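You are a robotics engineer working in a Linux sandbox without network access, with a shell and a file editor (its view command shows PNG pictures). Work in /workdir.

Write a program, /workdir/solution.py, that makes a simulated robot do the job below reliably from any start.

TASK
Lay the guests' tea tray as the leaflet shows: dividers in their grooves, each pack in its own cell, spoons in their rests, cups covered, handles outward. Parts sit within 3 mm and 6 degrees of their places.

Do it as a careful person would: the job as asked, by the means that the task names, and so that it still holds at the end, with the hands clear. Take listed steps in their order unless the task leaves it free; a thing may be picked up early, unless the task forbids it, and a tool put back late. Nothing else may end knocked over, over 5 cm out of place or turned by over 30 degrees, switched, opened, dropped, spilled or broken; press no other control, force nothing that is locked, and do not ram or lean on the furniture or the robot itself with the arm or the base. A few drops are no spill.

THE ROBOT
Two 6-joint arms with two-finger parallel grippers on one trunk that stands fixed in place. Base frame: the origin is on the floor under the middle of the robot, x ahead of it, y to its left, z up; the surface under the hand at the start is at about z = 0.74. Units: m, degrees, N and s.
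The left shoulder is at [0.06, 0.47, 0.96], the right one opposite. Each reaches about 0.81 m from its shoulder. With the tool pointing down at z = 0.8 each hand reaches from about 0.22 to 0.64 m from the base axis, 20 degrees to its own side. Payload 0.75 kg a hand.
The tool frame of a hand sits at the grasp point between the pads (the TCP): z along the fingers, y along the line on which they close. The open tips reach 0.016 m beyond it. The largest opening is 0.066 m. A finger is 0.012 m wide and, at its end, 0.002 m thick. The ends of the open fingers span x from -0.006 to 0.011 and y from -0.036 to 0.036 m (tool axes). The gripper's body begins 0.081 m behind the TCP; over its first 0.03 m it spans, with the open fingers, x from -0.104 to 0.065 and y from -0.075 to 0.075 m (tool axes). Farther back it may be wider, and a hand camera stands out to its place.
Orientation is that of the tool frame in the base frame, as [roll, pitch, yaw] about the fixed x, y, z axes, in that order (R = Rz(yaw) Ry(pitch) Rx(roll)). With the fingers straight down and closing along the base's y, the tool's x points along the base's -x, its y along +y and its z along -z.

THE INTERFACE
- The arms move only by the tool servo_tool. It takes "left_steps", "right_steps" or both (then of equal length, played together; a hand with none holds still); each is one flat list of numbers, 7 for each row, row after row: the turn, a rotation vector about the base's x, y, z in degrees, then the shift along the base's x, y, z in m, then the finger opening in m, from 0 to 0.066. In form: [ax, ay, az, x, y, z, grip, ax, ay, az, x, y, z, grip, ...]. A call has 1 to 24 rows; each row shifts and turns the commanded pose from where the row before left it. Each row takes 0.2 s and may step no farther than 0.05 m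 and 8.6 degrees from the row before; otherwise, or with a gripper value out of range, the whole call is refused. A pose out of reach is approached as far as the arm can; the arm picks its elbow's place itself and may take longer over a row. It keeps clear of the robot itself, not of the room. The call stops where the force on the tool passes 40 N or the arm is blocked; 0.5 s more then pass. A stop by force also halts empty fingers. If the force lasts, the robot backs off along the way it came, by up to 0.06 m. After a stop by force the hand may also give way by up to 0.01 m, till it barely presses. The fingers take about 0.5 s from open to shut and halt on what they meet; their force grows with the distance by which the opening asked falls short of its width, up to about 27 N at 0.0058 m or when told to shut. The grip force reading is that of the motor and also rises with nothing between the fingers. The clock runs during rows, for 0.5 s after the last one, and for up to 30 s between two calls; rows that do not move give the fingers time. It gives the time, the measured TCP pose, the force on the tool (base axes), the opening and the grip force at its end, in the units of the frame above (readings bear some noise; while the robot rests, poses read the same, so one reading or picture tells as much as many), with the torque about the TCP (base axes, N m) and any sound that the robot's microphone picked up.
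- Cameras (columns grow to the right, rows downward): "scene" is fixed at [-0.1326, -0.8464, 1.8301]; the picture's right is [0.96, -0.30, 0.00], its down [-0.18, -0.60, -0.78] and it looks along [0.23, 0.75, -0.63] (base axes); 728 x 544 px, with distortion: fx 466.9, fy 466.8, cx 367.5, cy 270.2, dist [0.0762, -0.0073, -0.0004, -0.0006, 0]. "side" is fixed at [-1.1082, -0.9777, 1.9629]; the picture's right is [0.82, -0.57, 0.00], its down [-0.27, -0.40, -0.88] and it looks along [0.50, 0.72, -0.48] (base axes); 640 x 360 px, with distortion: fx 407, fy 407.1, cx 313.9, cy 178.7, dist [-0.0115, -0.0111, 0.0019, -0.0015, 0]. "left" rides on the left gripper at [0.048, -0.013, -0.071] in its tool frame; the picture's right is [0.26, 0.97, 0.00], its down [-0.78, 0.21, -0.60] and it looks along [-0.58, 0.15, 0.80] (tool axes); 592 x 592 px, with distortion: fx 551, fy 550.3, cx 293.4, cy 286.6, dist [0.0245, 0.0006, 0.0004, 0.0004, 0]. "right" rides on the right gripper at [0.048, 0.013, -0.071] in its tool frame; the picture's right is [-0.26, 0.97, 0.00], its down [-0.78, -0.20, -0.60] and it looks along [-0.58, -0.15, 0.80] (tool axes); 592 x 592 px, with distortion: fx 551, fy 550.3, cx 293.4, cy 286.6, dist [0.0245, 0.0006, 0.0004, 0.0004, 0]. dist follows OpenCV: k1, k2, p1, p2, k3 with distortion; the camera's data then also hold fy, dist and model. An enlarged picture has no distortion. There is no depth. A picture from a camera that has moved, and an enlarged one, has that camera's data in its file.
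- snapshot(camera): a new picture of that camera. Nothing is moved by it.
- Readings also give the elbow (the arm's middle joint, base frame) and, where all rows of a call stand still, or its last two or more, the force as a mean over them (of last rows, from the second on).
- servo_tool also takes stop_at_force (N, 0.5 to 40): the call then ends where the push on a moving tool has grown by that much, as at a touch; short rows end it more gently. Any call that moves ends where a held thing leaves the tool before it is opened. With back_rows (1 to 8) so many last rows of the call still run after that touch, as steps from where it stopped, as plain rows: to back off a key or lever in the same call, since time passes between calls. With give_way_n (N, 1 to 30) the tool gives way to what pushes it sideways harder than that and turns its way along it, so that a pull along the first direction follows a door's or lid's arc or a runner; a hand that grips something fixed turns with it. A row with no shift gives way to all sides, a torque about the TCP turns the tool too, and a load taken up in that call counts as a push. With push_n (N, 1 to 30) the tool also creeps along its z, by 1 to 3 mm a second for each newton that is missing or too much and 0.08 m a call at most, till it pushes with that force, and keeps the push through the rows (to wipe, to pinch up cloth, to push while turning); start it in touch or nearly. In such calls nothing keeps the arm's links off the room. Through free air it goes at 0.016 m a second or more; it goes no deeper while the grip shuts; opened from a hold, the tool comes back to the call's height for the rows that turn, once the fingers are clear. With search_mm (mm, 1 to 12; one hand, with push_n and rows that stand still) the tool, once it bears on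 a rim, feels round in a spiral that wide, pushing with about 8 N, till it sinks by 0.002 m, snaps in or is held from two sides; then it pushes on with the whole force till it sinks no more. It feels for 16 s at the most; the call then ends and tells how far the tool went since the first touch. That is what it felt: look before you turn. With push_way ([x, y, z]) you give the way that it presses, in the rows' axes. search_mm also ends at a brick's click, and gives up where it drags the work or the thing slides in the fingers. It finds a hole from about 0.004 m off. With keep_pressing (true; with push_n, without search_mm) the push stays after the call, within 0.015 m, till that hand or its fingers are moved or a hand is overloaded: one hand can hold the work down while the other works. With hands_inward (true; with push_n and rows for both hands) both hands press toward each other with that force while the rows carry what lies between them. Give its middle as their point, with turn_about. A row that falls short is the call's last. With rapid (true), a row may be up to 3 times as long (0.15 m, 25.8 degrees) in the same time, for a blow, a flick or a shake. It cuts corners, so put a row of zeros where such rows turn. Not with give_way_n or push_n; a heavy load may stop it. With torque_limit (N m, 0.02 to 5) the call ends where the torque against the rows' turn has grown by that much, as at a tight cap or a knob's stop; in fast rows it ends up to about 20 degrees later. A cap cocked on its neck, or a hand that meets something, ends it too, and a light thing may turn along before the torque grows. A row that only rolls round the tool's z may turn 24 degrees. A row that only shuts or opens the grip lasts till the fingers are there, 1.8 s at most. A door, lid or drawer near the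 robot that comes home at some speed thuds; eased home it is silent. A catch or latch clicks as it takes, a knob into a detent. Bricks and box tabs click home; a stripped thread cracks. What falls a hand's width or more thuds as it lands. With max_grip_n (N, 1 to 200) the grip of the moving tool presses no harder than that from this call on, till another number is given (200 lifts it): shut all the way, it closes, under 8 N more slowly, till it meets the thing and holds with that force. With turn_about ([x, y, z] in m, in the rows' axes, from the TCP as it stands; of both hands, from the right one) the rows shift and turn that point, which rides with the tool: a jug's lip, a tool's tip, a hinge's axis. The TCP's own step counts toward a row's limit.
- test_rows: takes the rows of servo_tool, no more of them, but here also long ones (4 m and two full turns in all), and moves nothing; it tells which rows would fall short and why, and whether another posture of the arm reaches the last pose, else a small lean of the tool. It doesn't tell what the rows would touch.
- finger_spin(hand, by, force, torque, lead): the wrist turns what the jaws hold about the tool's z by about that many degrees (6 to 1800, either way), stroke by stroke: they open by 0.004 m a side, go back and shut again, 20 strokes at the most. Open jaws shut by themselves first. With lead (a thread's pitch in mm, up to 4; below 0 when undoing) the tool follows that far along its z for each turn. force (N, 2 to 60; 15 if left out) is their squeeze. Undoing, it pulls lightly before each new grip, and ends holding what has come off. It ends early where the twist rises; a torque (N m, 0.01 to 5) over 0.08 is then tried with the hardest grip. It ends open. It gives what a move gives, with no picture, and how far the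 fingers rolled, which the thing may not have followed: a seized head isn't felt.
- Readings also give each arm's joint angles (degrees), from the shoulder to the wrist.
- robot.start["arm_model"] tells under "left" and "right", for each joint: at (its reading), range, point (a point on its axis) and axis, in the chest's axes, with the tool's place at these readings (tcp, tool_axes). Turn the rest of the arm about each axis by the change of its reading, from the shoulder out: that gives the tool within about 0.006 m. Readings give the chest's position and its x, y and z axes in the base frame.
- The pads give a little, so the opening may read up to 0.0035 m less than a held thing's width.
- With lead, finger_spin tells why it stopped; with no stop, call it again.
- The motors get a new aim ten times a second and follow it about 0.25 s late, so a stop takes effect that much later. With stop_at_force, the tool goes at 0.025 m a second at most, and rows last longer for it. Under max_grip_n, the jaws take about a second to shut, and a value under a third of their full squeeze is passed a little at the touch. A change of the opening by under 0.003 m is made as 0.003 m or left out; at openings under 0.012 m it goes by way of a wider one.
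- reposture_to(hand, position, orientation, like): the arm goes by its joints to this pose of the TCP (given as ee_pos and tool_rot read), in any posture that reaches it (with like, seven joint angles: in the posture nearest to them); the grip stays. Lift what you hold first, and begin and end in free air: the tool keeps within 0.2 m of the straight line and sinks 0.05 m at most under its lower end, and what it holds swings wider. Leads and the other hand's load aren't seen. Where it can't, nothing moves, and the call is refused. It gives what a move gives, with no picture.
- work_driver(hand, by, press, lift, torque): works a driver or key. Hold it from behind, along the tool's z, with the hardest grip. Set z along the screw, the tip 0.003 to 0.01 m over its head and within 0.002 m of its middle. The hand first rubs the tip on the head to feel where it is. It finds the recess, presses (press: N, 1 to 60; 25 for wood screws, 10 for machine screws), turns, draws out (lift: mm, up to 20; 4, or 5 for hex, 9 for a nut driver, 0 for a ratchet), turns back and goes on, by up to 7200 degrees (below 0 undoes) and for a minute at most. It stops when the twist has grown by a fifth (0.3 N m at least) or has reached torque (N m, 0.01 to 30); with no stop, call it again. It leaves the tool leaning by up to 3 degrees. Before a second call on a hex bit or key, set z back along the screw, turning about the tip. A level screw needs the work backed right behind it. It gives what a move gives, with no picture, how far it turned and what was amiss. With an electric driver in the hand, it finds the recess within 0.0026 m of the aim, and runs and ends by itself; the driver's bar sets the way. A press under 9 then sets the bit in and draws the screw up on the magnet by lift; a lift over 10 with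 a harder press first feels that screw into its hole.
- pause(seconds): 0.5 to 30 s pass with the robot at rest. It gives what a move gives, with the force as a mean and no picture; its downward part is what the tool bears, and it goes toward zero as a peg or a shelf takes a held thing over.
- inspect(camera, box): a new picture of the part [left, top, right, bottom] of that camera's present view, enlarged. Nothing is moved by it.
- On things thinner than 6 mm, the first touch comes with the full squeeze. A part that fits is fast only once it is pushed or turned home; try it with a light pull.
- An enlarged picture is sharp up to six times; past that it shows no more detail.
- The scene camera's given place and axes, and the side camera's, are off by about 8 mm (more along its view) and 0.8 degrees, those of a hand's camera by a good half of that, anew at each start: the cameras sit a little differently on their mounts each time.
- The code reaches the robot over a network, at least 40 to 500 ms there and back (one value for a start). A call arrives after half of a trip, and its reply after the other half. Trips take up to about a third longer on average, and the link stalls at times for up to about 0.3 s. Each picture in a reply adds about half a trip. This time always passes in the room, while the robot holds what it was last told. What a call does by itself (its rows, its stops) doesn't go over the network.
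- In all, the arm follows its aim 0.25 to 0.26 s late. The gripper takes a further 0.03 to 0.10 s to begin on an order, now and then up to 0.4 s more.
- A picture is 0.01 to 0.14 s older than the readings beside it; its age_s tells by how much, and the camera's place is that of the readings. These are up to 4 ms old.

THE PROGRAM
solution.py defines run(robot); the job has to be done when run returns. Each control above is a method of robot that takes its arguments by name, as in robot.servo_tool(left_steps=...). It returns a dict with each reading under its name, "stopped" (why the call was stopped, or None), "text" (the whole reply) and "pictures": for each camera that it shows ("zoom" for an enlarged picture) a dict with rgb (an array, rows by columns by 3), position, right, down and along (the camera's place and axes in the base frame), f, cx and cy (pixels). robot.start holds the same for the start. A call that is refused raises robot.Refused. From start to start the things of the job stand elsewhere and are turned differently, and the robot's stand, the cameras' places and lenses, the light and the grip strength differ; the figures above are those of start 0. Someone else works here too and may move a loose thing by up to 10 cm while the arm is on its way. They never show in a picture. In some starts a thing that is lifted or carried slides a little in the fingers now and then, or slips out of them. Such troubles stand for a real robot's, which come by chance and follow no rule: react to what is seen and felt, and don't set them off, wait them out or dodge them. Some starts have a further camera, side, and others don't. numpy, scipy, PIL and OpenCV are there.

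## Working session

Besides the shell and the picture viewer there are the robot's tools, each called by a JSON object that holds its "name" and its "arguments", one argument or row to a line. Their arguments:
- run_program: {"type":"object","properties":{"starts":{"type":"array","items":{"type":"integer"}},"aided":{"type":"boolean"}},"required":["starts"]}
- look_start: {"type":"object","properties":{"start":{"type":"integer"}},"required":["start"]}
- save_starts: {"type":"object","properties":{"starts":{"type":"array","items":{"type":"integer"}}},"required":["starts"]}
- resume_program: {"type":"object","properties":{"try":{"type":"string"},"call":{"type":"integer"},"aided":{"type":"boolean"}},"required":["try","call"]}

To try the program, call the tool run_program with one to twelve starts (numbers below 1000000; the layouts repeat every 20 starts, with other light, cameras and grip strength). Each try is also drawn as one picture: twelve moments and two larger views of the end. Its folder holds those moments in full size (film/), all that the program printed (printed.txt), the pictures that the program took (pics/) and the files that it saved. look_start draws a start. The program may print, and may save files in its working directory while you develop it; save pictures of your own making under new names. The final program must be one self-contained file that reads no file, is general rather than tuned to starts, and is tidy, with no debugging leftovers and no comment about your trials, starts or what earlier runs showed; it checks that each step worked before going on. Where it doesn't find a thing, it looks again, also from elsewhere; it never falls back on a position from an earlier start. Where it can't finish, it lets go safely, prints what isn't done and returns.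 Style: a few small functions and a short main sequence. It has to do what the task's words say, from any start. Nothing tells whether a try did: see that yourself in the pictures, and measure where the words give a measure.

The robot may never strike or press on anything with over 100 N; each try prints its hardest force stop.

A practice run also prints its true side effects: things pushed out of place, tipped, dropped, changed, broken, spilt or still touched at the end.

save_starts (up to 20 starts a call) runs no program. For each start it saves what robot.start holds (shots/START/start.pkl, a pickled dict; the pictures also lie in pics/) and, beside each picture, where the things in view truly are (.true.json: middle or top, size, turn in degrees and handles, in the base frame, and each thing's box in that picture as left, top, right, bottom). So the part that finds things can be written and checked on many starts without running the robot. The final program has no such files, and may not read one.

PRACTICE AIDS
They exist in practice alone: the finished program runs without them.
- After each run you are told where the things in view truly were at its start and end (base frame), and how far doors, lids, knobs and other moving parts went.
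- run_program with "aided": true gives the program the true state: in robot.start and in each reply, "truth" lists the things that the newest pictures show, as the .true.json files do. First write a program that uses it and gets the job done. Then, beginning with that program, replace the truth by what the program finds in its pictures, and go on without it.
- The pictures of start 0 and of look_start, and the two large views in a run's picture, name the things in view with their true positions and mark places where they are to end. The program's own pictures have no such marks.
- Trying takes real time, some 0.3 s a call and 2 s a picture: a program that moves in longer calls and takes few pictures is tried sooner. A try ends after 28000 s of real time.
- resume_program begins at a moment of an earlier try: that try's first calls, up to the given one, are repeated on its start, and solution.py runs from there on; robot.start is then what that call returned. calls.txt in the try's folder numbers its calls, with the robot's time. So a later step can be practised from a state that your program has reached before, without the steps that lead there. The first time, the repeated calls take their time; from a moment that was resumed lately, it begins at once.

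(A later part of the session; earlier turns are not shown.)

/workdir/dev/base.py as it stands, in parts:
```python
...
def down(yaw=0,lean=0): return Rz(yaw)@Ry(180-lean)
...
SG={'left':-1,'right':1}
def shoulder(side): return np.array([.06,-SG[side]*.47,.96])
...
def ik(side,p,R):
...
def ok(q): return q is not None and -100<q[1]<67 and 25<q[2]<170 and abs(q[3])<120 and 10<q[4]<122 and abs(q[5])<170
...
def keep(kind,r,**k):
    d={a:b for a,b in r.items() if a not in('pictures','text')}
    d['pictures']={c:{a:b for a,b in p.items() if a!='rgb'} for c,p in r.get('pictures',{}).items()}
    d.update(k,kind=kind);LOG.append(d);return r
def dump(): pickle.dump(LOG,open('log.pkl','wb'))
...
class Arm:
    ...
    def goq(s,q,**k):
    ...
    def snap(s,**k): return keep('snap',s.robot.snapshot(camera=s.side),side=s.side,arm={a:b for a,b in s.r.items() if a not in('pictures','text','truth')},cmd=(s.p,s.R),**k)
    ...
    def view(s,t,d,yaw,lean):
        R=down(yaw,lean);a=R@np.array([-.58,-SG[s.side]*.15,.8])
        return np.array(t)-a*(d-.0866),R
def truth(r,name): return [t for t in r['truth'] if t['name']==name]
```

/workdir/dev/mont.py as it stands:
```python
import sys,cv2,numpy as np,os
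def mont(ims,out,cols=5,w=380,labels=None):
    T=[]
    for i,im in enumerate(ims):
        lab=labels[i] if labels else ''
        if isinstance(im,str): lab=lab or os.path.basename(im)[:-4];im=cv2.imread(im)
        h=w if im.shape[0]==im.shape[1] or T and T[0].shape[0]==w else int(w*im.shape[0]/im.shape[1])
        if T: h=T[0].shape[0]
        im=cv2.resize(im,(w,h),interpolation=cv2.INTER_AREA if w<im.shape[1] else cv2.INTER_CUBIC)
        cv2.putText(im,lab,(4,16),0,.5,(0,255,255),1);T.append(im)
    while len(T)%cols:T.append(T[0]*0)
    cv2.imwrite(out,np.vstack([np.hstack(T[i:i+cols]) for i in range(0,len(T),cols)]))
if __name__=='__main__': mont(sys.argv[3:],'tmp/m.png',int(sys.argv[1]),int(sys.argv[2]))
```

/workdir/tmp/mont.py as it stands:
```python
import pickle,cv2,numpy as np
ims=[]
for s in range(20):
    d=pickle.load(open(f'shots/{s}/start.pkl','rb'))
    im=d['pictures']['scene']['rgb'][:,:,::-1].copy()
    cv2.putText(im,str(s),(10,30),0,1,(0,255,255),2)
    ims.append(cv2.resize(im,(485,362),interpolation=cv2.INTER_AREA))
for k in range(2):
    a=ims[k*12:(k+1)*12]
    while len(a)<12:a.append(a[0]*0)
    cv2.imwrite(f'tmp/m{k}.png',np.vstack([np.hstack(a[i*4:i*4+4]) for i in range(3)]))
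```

```bash
cd /workdir
cat > dev/e4.py <<'E'
def viewq(a,t,d,yaw,lean):
    best=None;S=shoulder(a.side);az=np.degrees(np.arctan2(t[1]-S[1],t[0]-S[0]))
    for dy in range(-40,41,10):
        for l in range(-30,41,5):
          for dd in (0,-.04,.04):
            p,R=a.view(t,d+dd,az+yaw+dy,l);q=ik(a.side,p,R)
            c=abs(dy)+abs(l-lean)*1.5+abs(dd)*400
            if ok(q) and q[2]>35 and q[2]<140 and abs(q[3])<60 and 25<q[4]<118 and p[2]>.96 and .2<p[0]<.6 and (best is None or c<best[0]): best=(c,q)
    return None if best is None else best[1]
def run(robot):
    A={s:Arm(robot,s) for s in SG};keep('start',robot.start)
    T=truth(robot.start,'tea tray')[0]['centre'];tray=np.array([T[0],T[1],.76])
    home={s:ik(s,np.array([.27,-SG[s]*.47,1.05]),down()) for s in SG}
    A['right'].goq(home['right'])
    for s in SG:
        a=A[s];m=-SG[s];y=T[1]+m*.35
        for t,d,yaw,lean in [((.47,.06,.76),.52,0,-10),(tray,.36,-m*60,-10),(tray,.34,-m*130,-10),(tray,.33,0,0),(tray,.36,m*60,-10),(tray,.36,m*130,-10),
                  ((.56,y-m*.08,.76),.42,m*110,-20),((.56,y+m*.08,.76),.42,0,-15),((.38,y+m*.08,.76),.42,-m*110,-20),((.38,y-m*.08,.76),.40,0,-25)]:
            q=viewq(a,np.array(t),d,yaw,lean)
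            if q is None: print('none',s,t,yaw);continue
            r=a.goq(q);a.snap()
            if r['stopped']: print(r['stopped'])
        if s=='left': a.goq(home[s])
    dump()
E
cat dev/base.py dev/e4.py > solution.py
```

```text
(no output)
```

{"name": "run_program", "arguments": {
  "starts": [1,3,4,9],
  "aided": true
}}

```text
start 1: the program ran to its end; ended at 124 s after 47 calls; force stops 0; side effects: none; picture: runs/010_start1/film.png
truly, at the start (base frame, m): tea tray middle [0.414, 0.092, 0.765], turned -90.0 degrees; divider middle [0.458, 0.477, 0.772], turned -90.0 degrees; divider middle [0.458, 0.402, 0.772], turned -90.0 degrees; divider middle [0.458, 0.327, 0.772], turned -90.0 degrees; green tea pack middle [0.563, 0.37, 0.781], turned -90.0 degrees; breakfast tea pack middle [0.556, 0.452, 0.781], turned -166.0 degrees; coffee pack middle [0.651, 0.257, 0.756], turned -101.0 degrees; sugar pack middle [0.665, 0.416, 0.756], turned 161.0 degrees; tea cup middle [0.616, -0.168, 0.781], turned 19.0 degrees; cup cover middle [0.457, -0.308, 0.762], turned -115.0 degrees; milk portion middle [0.391, 0.483, 0.762], turned -4.0 degrees; coffee spoon middle [0.386, -0.147, 0.761], turned -91.0 degrees; tea cup middle [0.568, -0.288, 0.781], turned -91.0 degrees; cup cover middle [0.347, -0.308, 0.762], turned -115.0 degrees; milk portion middle [0.277, 0.387, 0.756], turned 83.0 degrees; coffee spoon middle [0.385, -0.202, 0.761], turned -91.0 degrees
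truly, at the end (base frame, m): tea tray middle [0.414, 0.092, 0.765], turned -90.0 degrees; divider middle [0.458, 0.477, 0.772], turned -90.0 degrees; divider middle [0.458, 0.402, 0.772], turned -90.0 degrees; divider middle [0.458, 0.327, 0.772], turned -90.0 degrees; green tea pack middle [0.563, 0.37, 0.781], turned -90.0 degrees; breakfast tea pack middle [0.556, 0.452, 0.781], turned -166.0 degrees; coffee pack middle [0.651, 0.257, 0.756], turned -101.0 degrees; sugar pack middle [0.665, 0.416, 0.756], turned 161.0 degrees; tea cup middle [0.616, -0.168, 0.781], turned 19.0 degrees; cup cover middle [0.457, -0.308, 0.762], turned -115.0 degrees; milk portion middle [0.391, 0.483, 0.762], turned -4.0 degrees; coffee spoon middle [0.386, -0.147, 0.761], turned -91.0 degrees; tea cup middle [0.568, -0.288, 0.781], turned -91.0 degrees; cup cover middle [0.347, -0.308, 0.762], turned -115.0 degrees; milk portion middle [0.277, 0.387, 0.756], turned 83.0 degrees; coffee spoon middle [0.385, -0.202, 0.761], turned -91.0 degrees
none right [0.414 0.092 0.76 ] 130
none right [0.414 0.092 0.76 ] -130
none right (0.56, -0.178, 0.76) -110

start 3: the program ran to its end; ended at 128 s after 46 calls; force stops 0; side effects: none; picture: runs/010_start3/film.png
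truly, at the start (base frame, m): tea tray middle [0.488, 0.031, 0.765], turned 178.0 degrees; divider middle [0.458, 0.488, 0.772], turned -92.0 degrees; divider middle [0.455, 0.413, 0.772], turned -92.0 degrees; divider middle [0.452, 0.338, 0.772], turned -92.0 degrees; green tea pack middle [0.559, 0.378, 0.781], turned -92.0 degrees; breakfast tea pack middle [0.563, 0.506, 0.781], turned -92.0 degrees; coffee pack middle [0.572, 0.311, 0.781], turned 42.0 degrees; sugar pack middle [0.6, 0.44, 0.781], turned 36.0 degrees; tea cup middle [0.596, -0.164, 0.781], turned 28.0 degrees; cup cover middle [0.455, -0.305, 0.762], turned -90.0 degrees; milk portion middle [0.433, 0.262, 0.756], turned 173.0 degrees; coffee spoon middle [0.366, -0.145, 0.761], turned -90.0 degrees; tea cup middle [0.566, -0.302, 0.781], turned 49.0 degrees; cup cover middle [0.364, -0.286, 0.762], turned -24.0 degrees; milk portion middle [0.316, 0.36, 0.762], turned -59.0 degrees; coffee spoon middle [0.366, -0.2, 0.761], turned -90.0 degrees
truly, at the end (base frame, m): tea tray middle [0.488, 0.031, 0.765], turned 178.0 degrees; divider middle [0.458, 0.488, 0.772], turned -92.0 degrees; divider middle [0.455, 0.413, 0.772], turned -92.0 degrees; divider middle [0.452, 0.338, 0.772], turned -92.0 degrees; green tea pack middle [0.559, 0.378, 0.781], turned -92.0 degrees; breakfast tea pack middle [0.563, 0.506, 0.781], turned -92.0 degrees; coffee pack middle [0.572, 0.311, 0.781], turned 42.0 degrees; sugar pack middle [0.6, 0.44, 0.781], turned 36.0 degrees; tea cup middle [0.596, -0.164, 0.781], turned 28.0 degrees; cup cover middle [0.455, -0.305, 0.762], turned -90.0 degrees; milk portion middle [0.433, 0.262, 0.756], turned 173.0 degrees; coffee spoon middle [0.366, -0.145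, 0.761], turned -90.0 degrees; tea cup middle [0.566, -0.302, 0.781], turned 49.0 degrees; cup cover middle [0.364, -0.286, 0.762], turned -24.0 degrees; milk portion middle [0.316, 0.36, 0.762], turned -59.0 degrees; coffee spoon middle [0.366, -0.2, 0.761], turned -90.0 degrees
none right [0.488 0.031 0.76 ] 130
none right [0.488 0.031 0.76 ] -130
none right (0.56, -0.23899999999999993, 0.76) -110

start 4: the program ran to its end; ended at 112 s after 37 calls; force stops 0; side effects: none; picture: runs/010_start4/film.png
truly, at the start (base frame, m): tea tray middle [0.58, 0.136, 0.765], turned -86.0 degrees; divider middle [0.508, 0.536, 0.772], turned -90.0 degrees; divider middle [0.508, 0.461, 0.772], turned -90.0 degrees; divider middle [0.508, 0.386, 0.772], turned -90.0 degrees; green tea pack middle [0.669, 0.433, 0.779], turned -48.0 degrees; breakfast tea pack middle [0.675, 0.577, 0.778], turned 129.0 degrees; coffee pack middle [0.613, 0.365, 0.781], turned -90.0 degrees; sugar pack middle [0.613, 0.493, 0.781], turned -90.0 degrees; tea cup middle [0.639, -0.15, 0.781], turned -141.0 degrees; cup cover middle [0.522, -0.288, 0.762], turned -89.0 degrees; milk portion middle [0.572, 0.425, 0.762], turned -106.0 degrees; coffee spoon middle [0.406, -0.126, 0.761], turned -84.0 degrees; tea cup middle [0.621, -0.302, 0.781], turned 69.0 degrees; cup cover middle [0.377, -0.299, 0.762], turned 173.0 degrees; milk portion middle [0.38, 0.577, 0.762], turned -44.0 degrees; coffee spoon middle [0.412, -0.181, 0.761], turned -84.0 degrees
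truly, at the end (base frame, m): tea tray middle [0.58, 0.136, 0.765], turned -86.0 degrees; divider middle [0.508, 0.536, 0.772], turned -90.0 degrees; divider middle [0.508, 0.461, 0.772], turned -90.0 degrees; divider middle [0.508, 0.386, 0.772], turned -90.0 degrees; green tea pack middle [0.669, 0.433, 0.779], turned -48.0 degrees; breakfast tea pack middle [0.675, 0.577, 0.778], turned 129.0 degrees; coffee pack middle [0.613, 0.365, 0.781], turned -90.0 degrees; sugar pack middle [0.613, 0.493, 0.781], turned -90.0 degrees; tea cup middle [0.639, -0.15, 0.781], turned -141.0 degrees; cup cover middle [0.522, -0.288, 0.762], turned -89.0 degrees; milk portion middle [0.572, 0.425, 0.762], turned -106.0 degrees; coffee spoon middle [0.406, -0.126, 0.761], turned -84.0 degrees; tea cup middle [0.621, -0.302, 0.781], turned 69.0 degrees; cup cover middle [0.377, -0.299, 0.762], turned 173.0 degrees; milk portion middle [0.38, 0.577, 0.762], turned -44.0 degrees; coffee spoon middle [0.412, -0.181, 0.761], turned -84.0 degrees
none left [0.58  0.136 0.76 ] 130
none right [0.58  0.136 0.76 ] 130
none right [0.58  0.136 0.76 ] 0
none right [0.58  0.136 0.76 ] -60
none right [0.58  0.136 0.76 ] -130
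none right (0.56, -0.13399999999999995, 0.76) -110

start 9: the program ran to its end; ended at 117 s after 41 calls; force stops 0; side effects: none; picture: runs/010_start9/film.png
truly, at the start (base frame, m): tea tray middle [0.521, 0.043, 0.765], turned 176.0 degrees; divider middle [0.509, 0.43, 0.772], turned -90.0 degrees; divider middle [0.509, 0.355, 0.772], turned -90.0 degrees; divider middle [0.509, 0.28, 0.772], turned -90.0 degrees; green tea pack middle [0.638, 0.324, 0.781], turned 75.0 degrees; breakfast tea pack middle [0.632, 0.464, 0.781], turned -55.0 degrees; coffee pack middle [0.642, 0.236, 0.781], turned 115.0 degrees; sugar pack middle [0.614, 0.387, 0.781], turned -90.0 degrees; tea cup middle [0.625, -0.223, 0.781], turned -85.0 degrees; cup cover middle [0.556, -0.411, 0.762], turned -50.0 degrees; milk portion middle [0.408, 0.469, 0.762], turned -15.0 degrees; coffee spoon middle [0.439, -0.22, 0.761], turned -85.0 degrees; tea cup middle [0.67, -0.327, 0.781], turned 33.0 degrees; cup cover middle [0.38, -0.356, 0.762], turned 1.0 degrees; milk portion middle [0.401, 0.353, 0.762], turned 134.0 degrees; coffee spoon middle [0.444, -0.275, 0.761], turned -85.0 degrees
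truly, at the end (base frame, m): tea tray middle [0.521, 0.043, 0.765], turned 176.0 degrees; divider middle [0.509, 0.43, 0.772], turned -90.0 degrees; divider middle [0.509, 0.355, 0.772], turned -90.0 degrees; divider middle [0.509, 0.28, 0.772], turned -90.0 degrees; green tea pack middle [0.638, 0.324, 0.781], turned 75.0 degrees; breakfast tea pack middle [0.632, 0.464, 0.781], turned -55.0 degrees; coffee pack middle [0.642, 0.236, 0.781], turned 115.0 degrees; sugar pack middle [0.614, 0.387, 0.781], turned -90.0 degrees; tea cup middle [0.625, -0.223, 0.781], turned -85.0 degrees; cup cover middle [0.556, -0.411, 0.762], turned -50.0 degrees; milk portion middle [0.408, 0.469, 0.762], turned -15.0 degrees; coffee spoon middle [0.439, -0.22, 0.761], turned -85.0 degrees; tea cup middle [0.67, -0.327, 0.781], turned 33.0 degrees; cup cover middle [0.38, -0.356, 0.762], turned 1.0 degrees; milk portion middle [0.401, 0.353, 0.762], turned 134.0 degrees; coffee spoon middle [0.444, -0.275, 0.761], turned -85.0 degrees
none left [0.521 0.043 0.76 ] 130
none right [0.521 0.043 0.76 ] 130
none right [0.521 0.043 0.76 ] -130
none right (0.56, -0.22699999999999998, 0.76) -110
```

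```bash
cd /workdir; ls -d runs/*; ls -l --time-style=full-iso runs/01*/solution.py runs/01*/log.pkl | cut -c30-
```

```text
runs/002_start0
runs/003_start0
runs/004_start6
runs/005_start5
runs/006_start6
runs/007_start6
runs/008_start6
runs/009_start6
runs/010_start1
runs/010_start3
runs/010_start4
runs/010_start9
47 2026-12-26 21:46:05.575848375 +0000 runs/010_start1/log.pkl
33 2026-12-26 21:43:41.730669238 +0000 runs/010_start1/solution.py
28 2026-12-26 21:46:12.212200549 +0000 runs/010_start3/log.pkl
33 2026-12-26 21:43:42.007540812 +0000 runs/010_start3/solution.py
94 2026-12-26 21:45:44.051689818 +0000 runs/010_start4/log.pkl
33 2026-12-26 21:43:37.788726183 +0000 runs/010_start4/solution.py
15 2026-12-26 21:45:56.207804553 +0000 runs/010_start9/log.pkl
33 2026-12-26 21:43:40.694301140 +0000 runs/010_start9/solution.py
```

```bash
cd /workdir; python3 dev/mont.py 6 290 $(ls runs/010_start1/pics/*.png | grep -v /000_)
```

```text
(no output)
```

View /workdir/tmp/m.png

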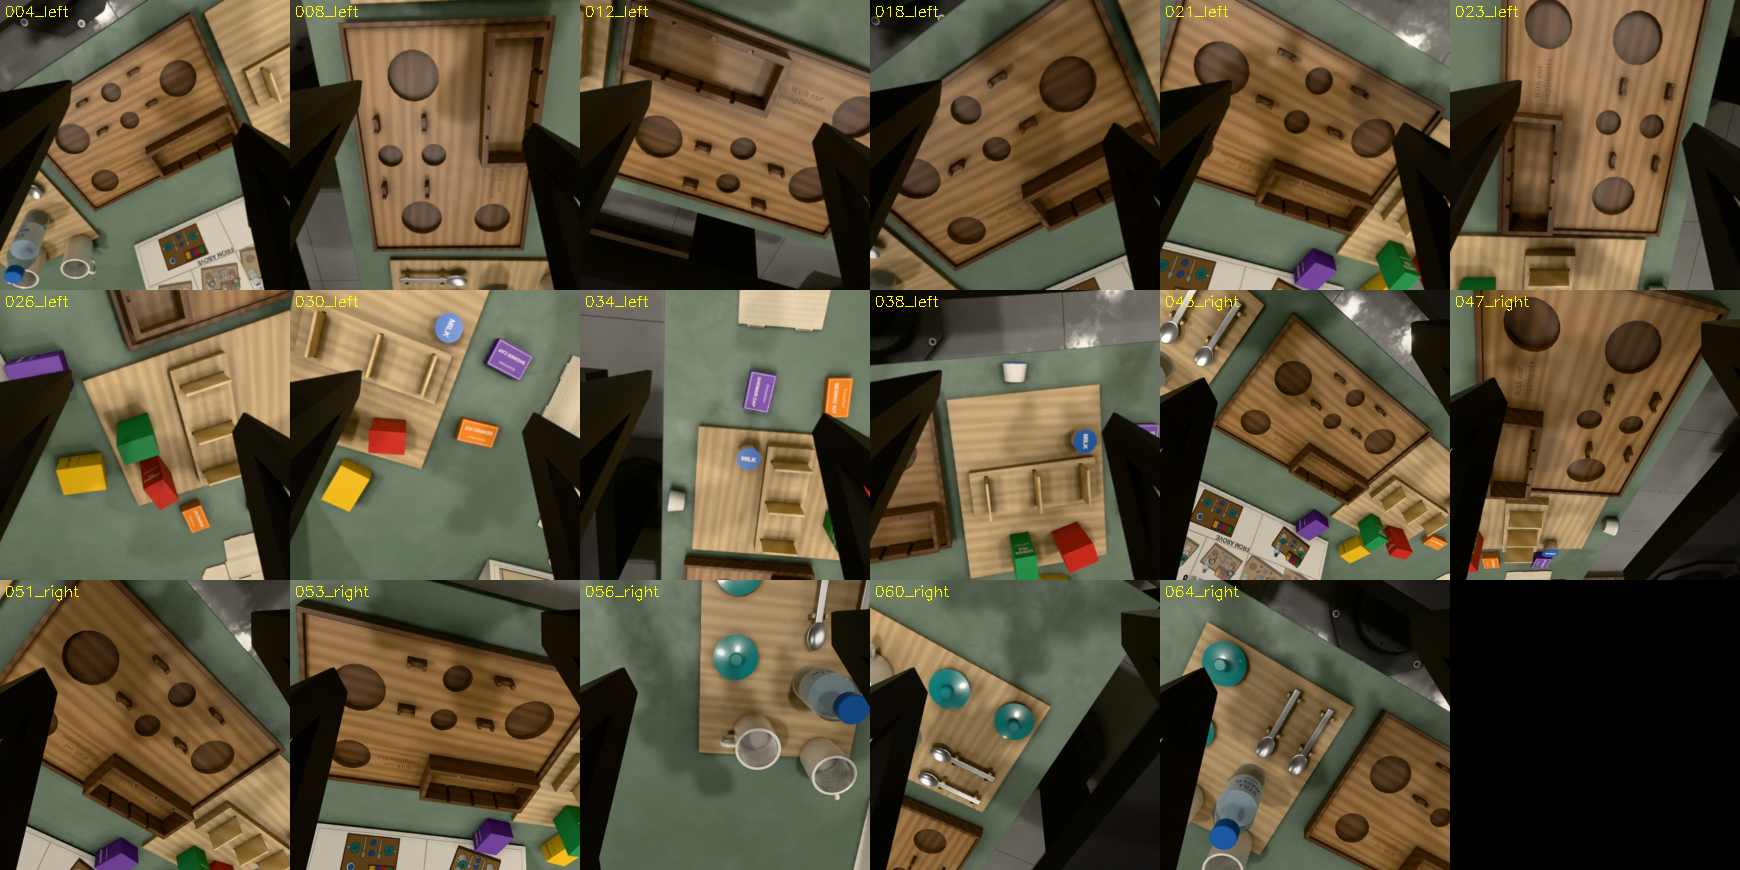

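```bash
cd /workdir && ls && ls dev runs tmp | head -120
```

```text
dev
pics
runs
shots
solution.py
start0
tmp
dev:
base.py
e1.py
e2.py
e3.py
e4.py
f1.py
f2.py
f3.py
f4.py
fit0.py
mont.py
plot.py

runs:
002_start0
003_start0
004_start6
005_start5
006_start6
007_start6
008_start6
009_start6
010_start1
010_start3
010_start4
010_start9

tmp:
a.png
cams6.pkl
l.txt
leaf.png
m.png
m0.png
m1.png
mont.py
tab.py
tray6.pkl
tray6b.pkl
```

```bash
cd /workdir && cat dev/base.py && cat dev/e4.py
```

```text
import numpy as np, pickle, time, os, json
from scipy.spatial.transform import Rotation as Ro
np.set_printoptions(precision=4,suppress=True,linewidth=200)
def rot(r): return Ro.from_euler('xyz',r,degrees=True).as_matrix()
def Rx(a): return Ro.from_euler('x',a,degrees=True).as_matrix()
def Ry(a): return Ro.from_euler('y',a,degrees=True).as_matrix()
def Rz(a): return Ro.from_euler('z',a,degrees=True).as_matrix()
def down(yaw=0,lean=0): return Rz(yaw)@Ry(180-lean)
UP,FORE,HAND,BEND=.30594,.3,.1997,11.31
R0=np.array([[0,0,1],[0,1,0],[-1,0,0.]])
SG={'left':-1,'right':1}
def shoulder(side): return np.array([.06,-SG[side]*.47,.96])
def fk(side,q):
    s=SG[side];A=Rz(s*q[0])
    e=shoulder(side)+A@Ry(q[1]+BEND)@[0,0,UP]
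    F=A@Ry(q[1]+q[2]-90);w=e+F[:,0]*FORE
    R=F@Rx(s*q[3])@Ry(q[4])@Rx(s*q[5])@R0
    return w+R[:,2]*HAND,R
def ik(side,p,R):
    s=SG[side];w=p-R[:,2]*HAND-shoulder(side)
    az=np.degrees(np.arctan2(w[1],w[0]));r=np.hypot(w[0],w[1]);d=np.linalg.norm(w)
    c=(d*d-UP*UP-FORE*FORE)/(2*UP*FORE)
    if abs(c)>1: return None
    b=np.arccos(c);t=np.degrees(np.arctan2(r,w[2])-np.arctan2(FORE*np.sin(b),UP+FORE*np.cos(b)))
    q1,q2=t-BEND,np.degrees(b)+BEND
    M=(Rz(az)@Ry(q1+q2-90)).T@R@R0.T
    a,b,c=Ro.from_matrix(M).as_euler('XYX',degrees=True)
    return np.array([s*az,q1,q2,s*a,b,s*c])
def ok(q): return q is not None and -100<q[1]<67 and 25<q[2]<170 and abs(q[3])<120 and 10<q[4]<122 and abs(q[5])<170
LOG=[]
def keep(kind,r,**k):
    d={a:b for a,b in r.items() if a not in('pictures','text')}
    d['pictures']={c:{a:b for a,b in p.items() if a!='rgb'} for c,p in r.get('pictures',{}).items()}
    d.update(k,kind=kind);LOG.append(d);return r
def dump(): pickle.dump(LOG,open('log.pkl','wb'))
def joints(r,side): return np.delete(r[side+'_joint angles'],2)
class Arm:
    def __init__(s,robot,side):
        s.robot,s.side=robot,side
        s.p=np.array(robot.start[side+'_ee_pos']);s.R=rot(robot.start[side+'_tool_rot']);s.g=.066;s.r=robot.start
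    def rows(s,rows,**k):
        r=s.robot.servo_tool(**{s.side+'_steps':[float(x) for x in np.ravel(rows)]},**k)
        for w in np.reshape(rows,(-1,7)):
            s.p=s.p+w[3:6];s.R=Ro.from_rotvec(w[:3],degrees=True).as_matrix()@s.R
        s.r=r
        return keep('move',r,side=s.side,cmd=(s.p,s.R),g=s.g,args=k)
    def go(s,p,R=None,step=.04,hold=0,**k):
        p=np.array(p,float);R=s.R if R is None else R
        w=Ro.from_matrix(R@s.R.T).as_rotvec(degrees=True);d=p-s.p
        n=int(max(1,np.ceil(np.linalg.norm(d)/step),np.ceil(np.linalg.norm(w)/8)))
        return s.rows([[*(w/n),*(d/n),s.g]]*n+[[0]*6+[s.g]]*hold,**k)
    def goq(s,q,**k):
        q0=ik(s.side,s.p,s.R);n=int(np.ceil(np.abs(q-q0).max()/3))
        while True:
            P=[fk(s.side,q0+(q-q0)*t) for t in np.linspace(0,1,n+1)]
            rows=np.array([[*Ro.from_matrix(b[1]@a[1].T).as_rotvec(degrees=True),*(b[0]-a[0]),s.g] for a,b in zip(P,P[1:])])
            if np.linalg.norm(rows[:,:3],axis=1).max()<8.5 and np.linalg.norm(rows[:,3:6],axis=1).max()<.049: break
            n+=1
        for i in range(0,n,24): r=s.rows(rows[i:i+24],**k)
        return r
    def grip(s,g,**k):
        s.g=g;return s.rows([[0]*6+[g]],**k)
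    def snap(s,**k): return keep('snap',s.robot.snapshot(camera=s.side),side=s.side,arm={a:b for a,b in s.r.items() if a not in('pictures','text','truth')},cmd=(s.p,s.R),**k)
    def here(s): return np.array(s.r[s.side+'_ee_pos']),rot(s.r[s.side+'_tool_rot'])
    def view(s,t,d,yaw,lean):
        R=down(yaw,lean);a=R@np.array([-.58,-SG[s.side]*.15,.8])
        return np.array(t)-a*(d-.0866),R
def truth(r,name): return [t for t in r['truth'] if t['name']==name]
def viewq(a,t,d,yaw,lean):
    best=None;S=shoulder(a.side);az=np.degrees(np.arctan2(t[1]-S[1],t[0]-S[0]))
    for dy in range(-40,41,10):
        for l in range(-30,41,5):
          for dd in (0,-.04,.04):
            p,R=a.view(t,d+dd,az+yaw+dy,l);q=ik(a.side,p,R)
            c=abs(dy)+abs(l-lean)*1.5+abs(dd)*400
            if ok(q) and q[2]>35 and q[2]<140 and abs(q[3])<60 and 25<q[4]<118 and p[2]>.96 and .2<p[0]<.6 and (best is None or c<best[0]): best=(c,q)
    return None if best is None else best[1]
def run(robot):
    A={s:Arm(robot,s) for s in SG};keep('start',robot.start)
    T=truth(robot.start,'tea tray')[0]['centre'];tray=np.array([T[0],T[1],.76])
    home={s:ik(s,np.array([.27,-SG[s]*.47,1.05]),down()) for s in SG}
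    A['right'].goq(home['right'])
    for s in SG:
        a=A[s];m=-SG[s];y=T[1]+m*.35
        for t,d,yaw,lean in [((.47,.06,.76),.52,0,-10),(tray,.36,-m*60,-10),(tray,.34,-m*130,-10),(tray,.33,0,0),(tray,.36,m*60,-10),(tray,.36,m*130,-10),
                  ((.56,y-m*.08,.76),.42,m*110,-20),((.56,y+m*.08,.76),.42,0,-15),((.38,y+m*.08,.76),.42,-m*110,-20),((.38,y-m*.08,.76),.40,0,-25)]:
            q=viewq(a,np.array(t),d,yaw,lean)
            if q is None: print('none',s,t,yaw);continue
            r=a.goq(q);a.snap()
            if r['stopped']: print(r['stopped'])
        if s=='left': a.goq(home[s])
    dump()
```

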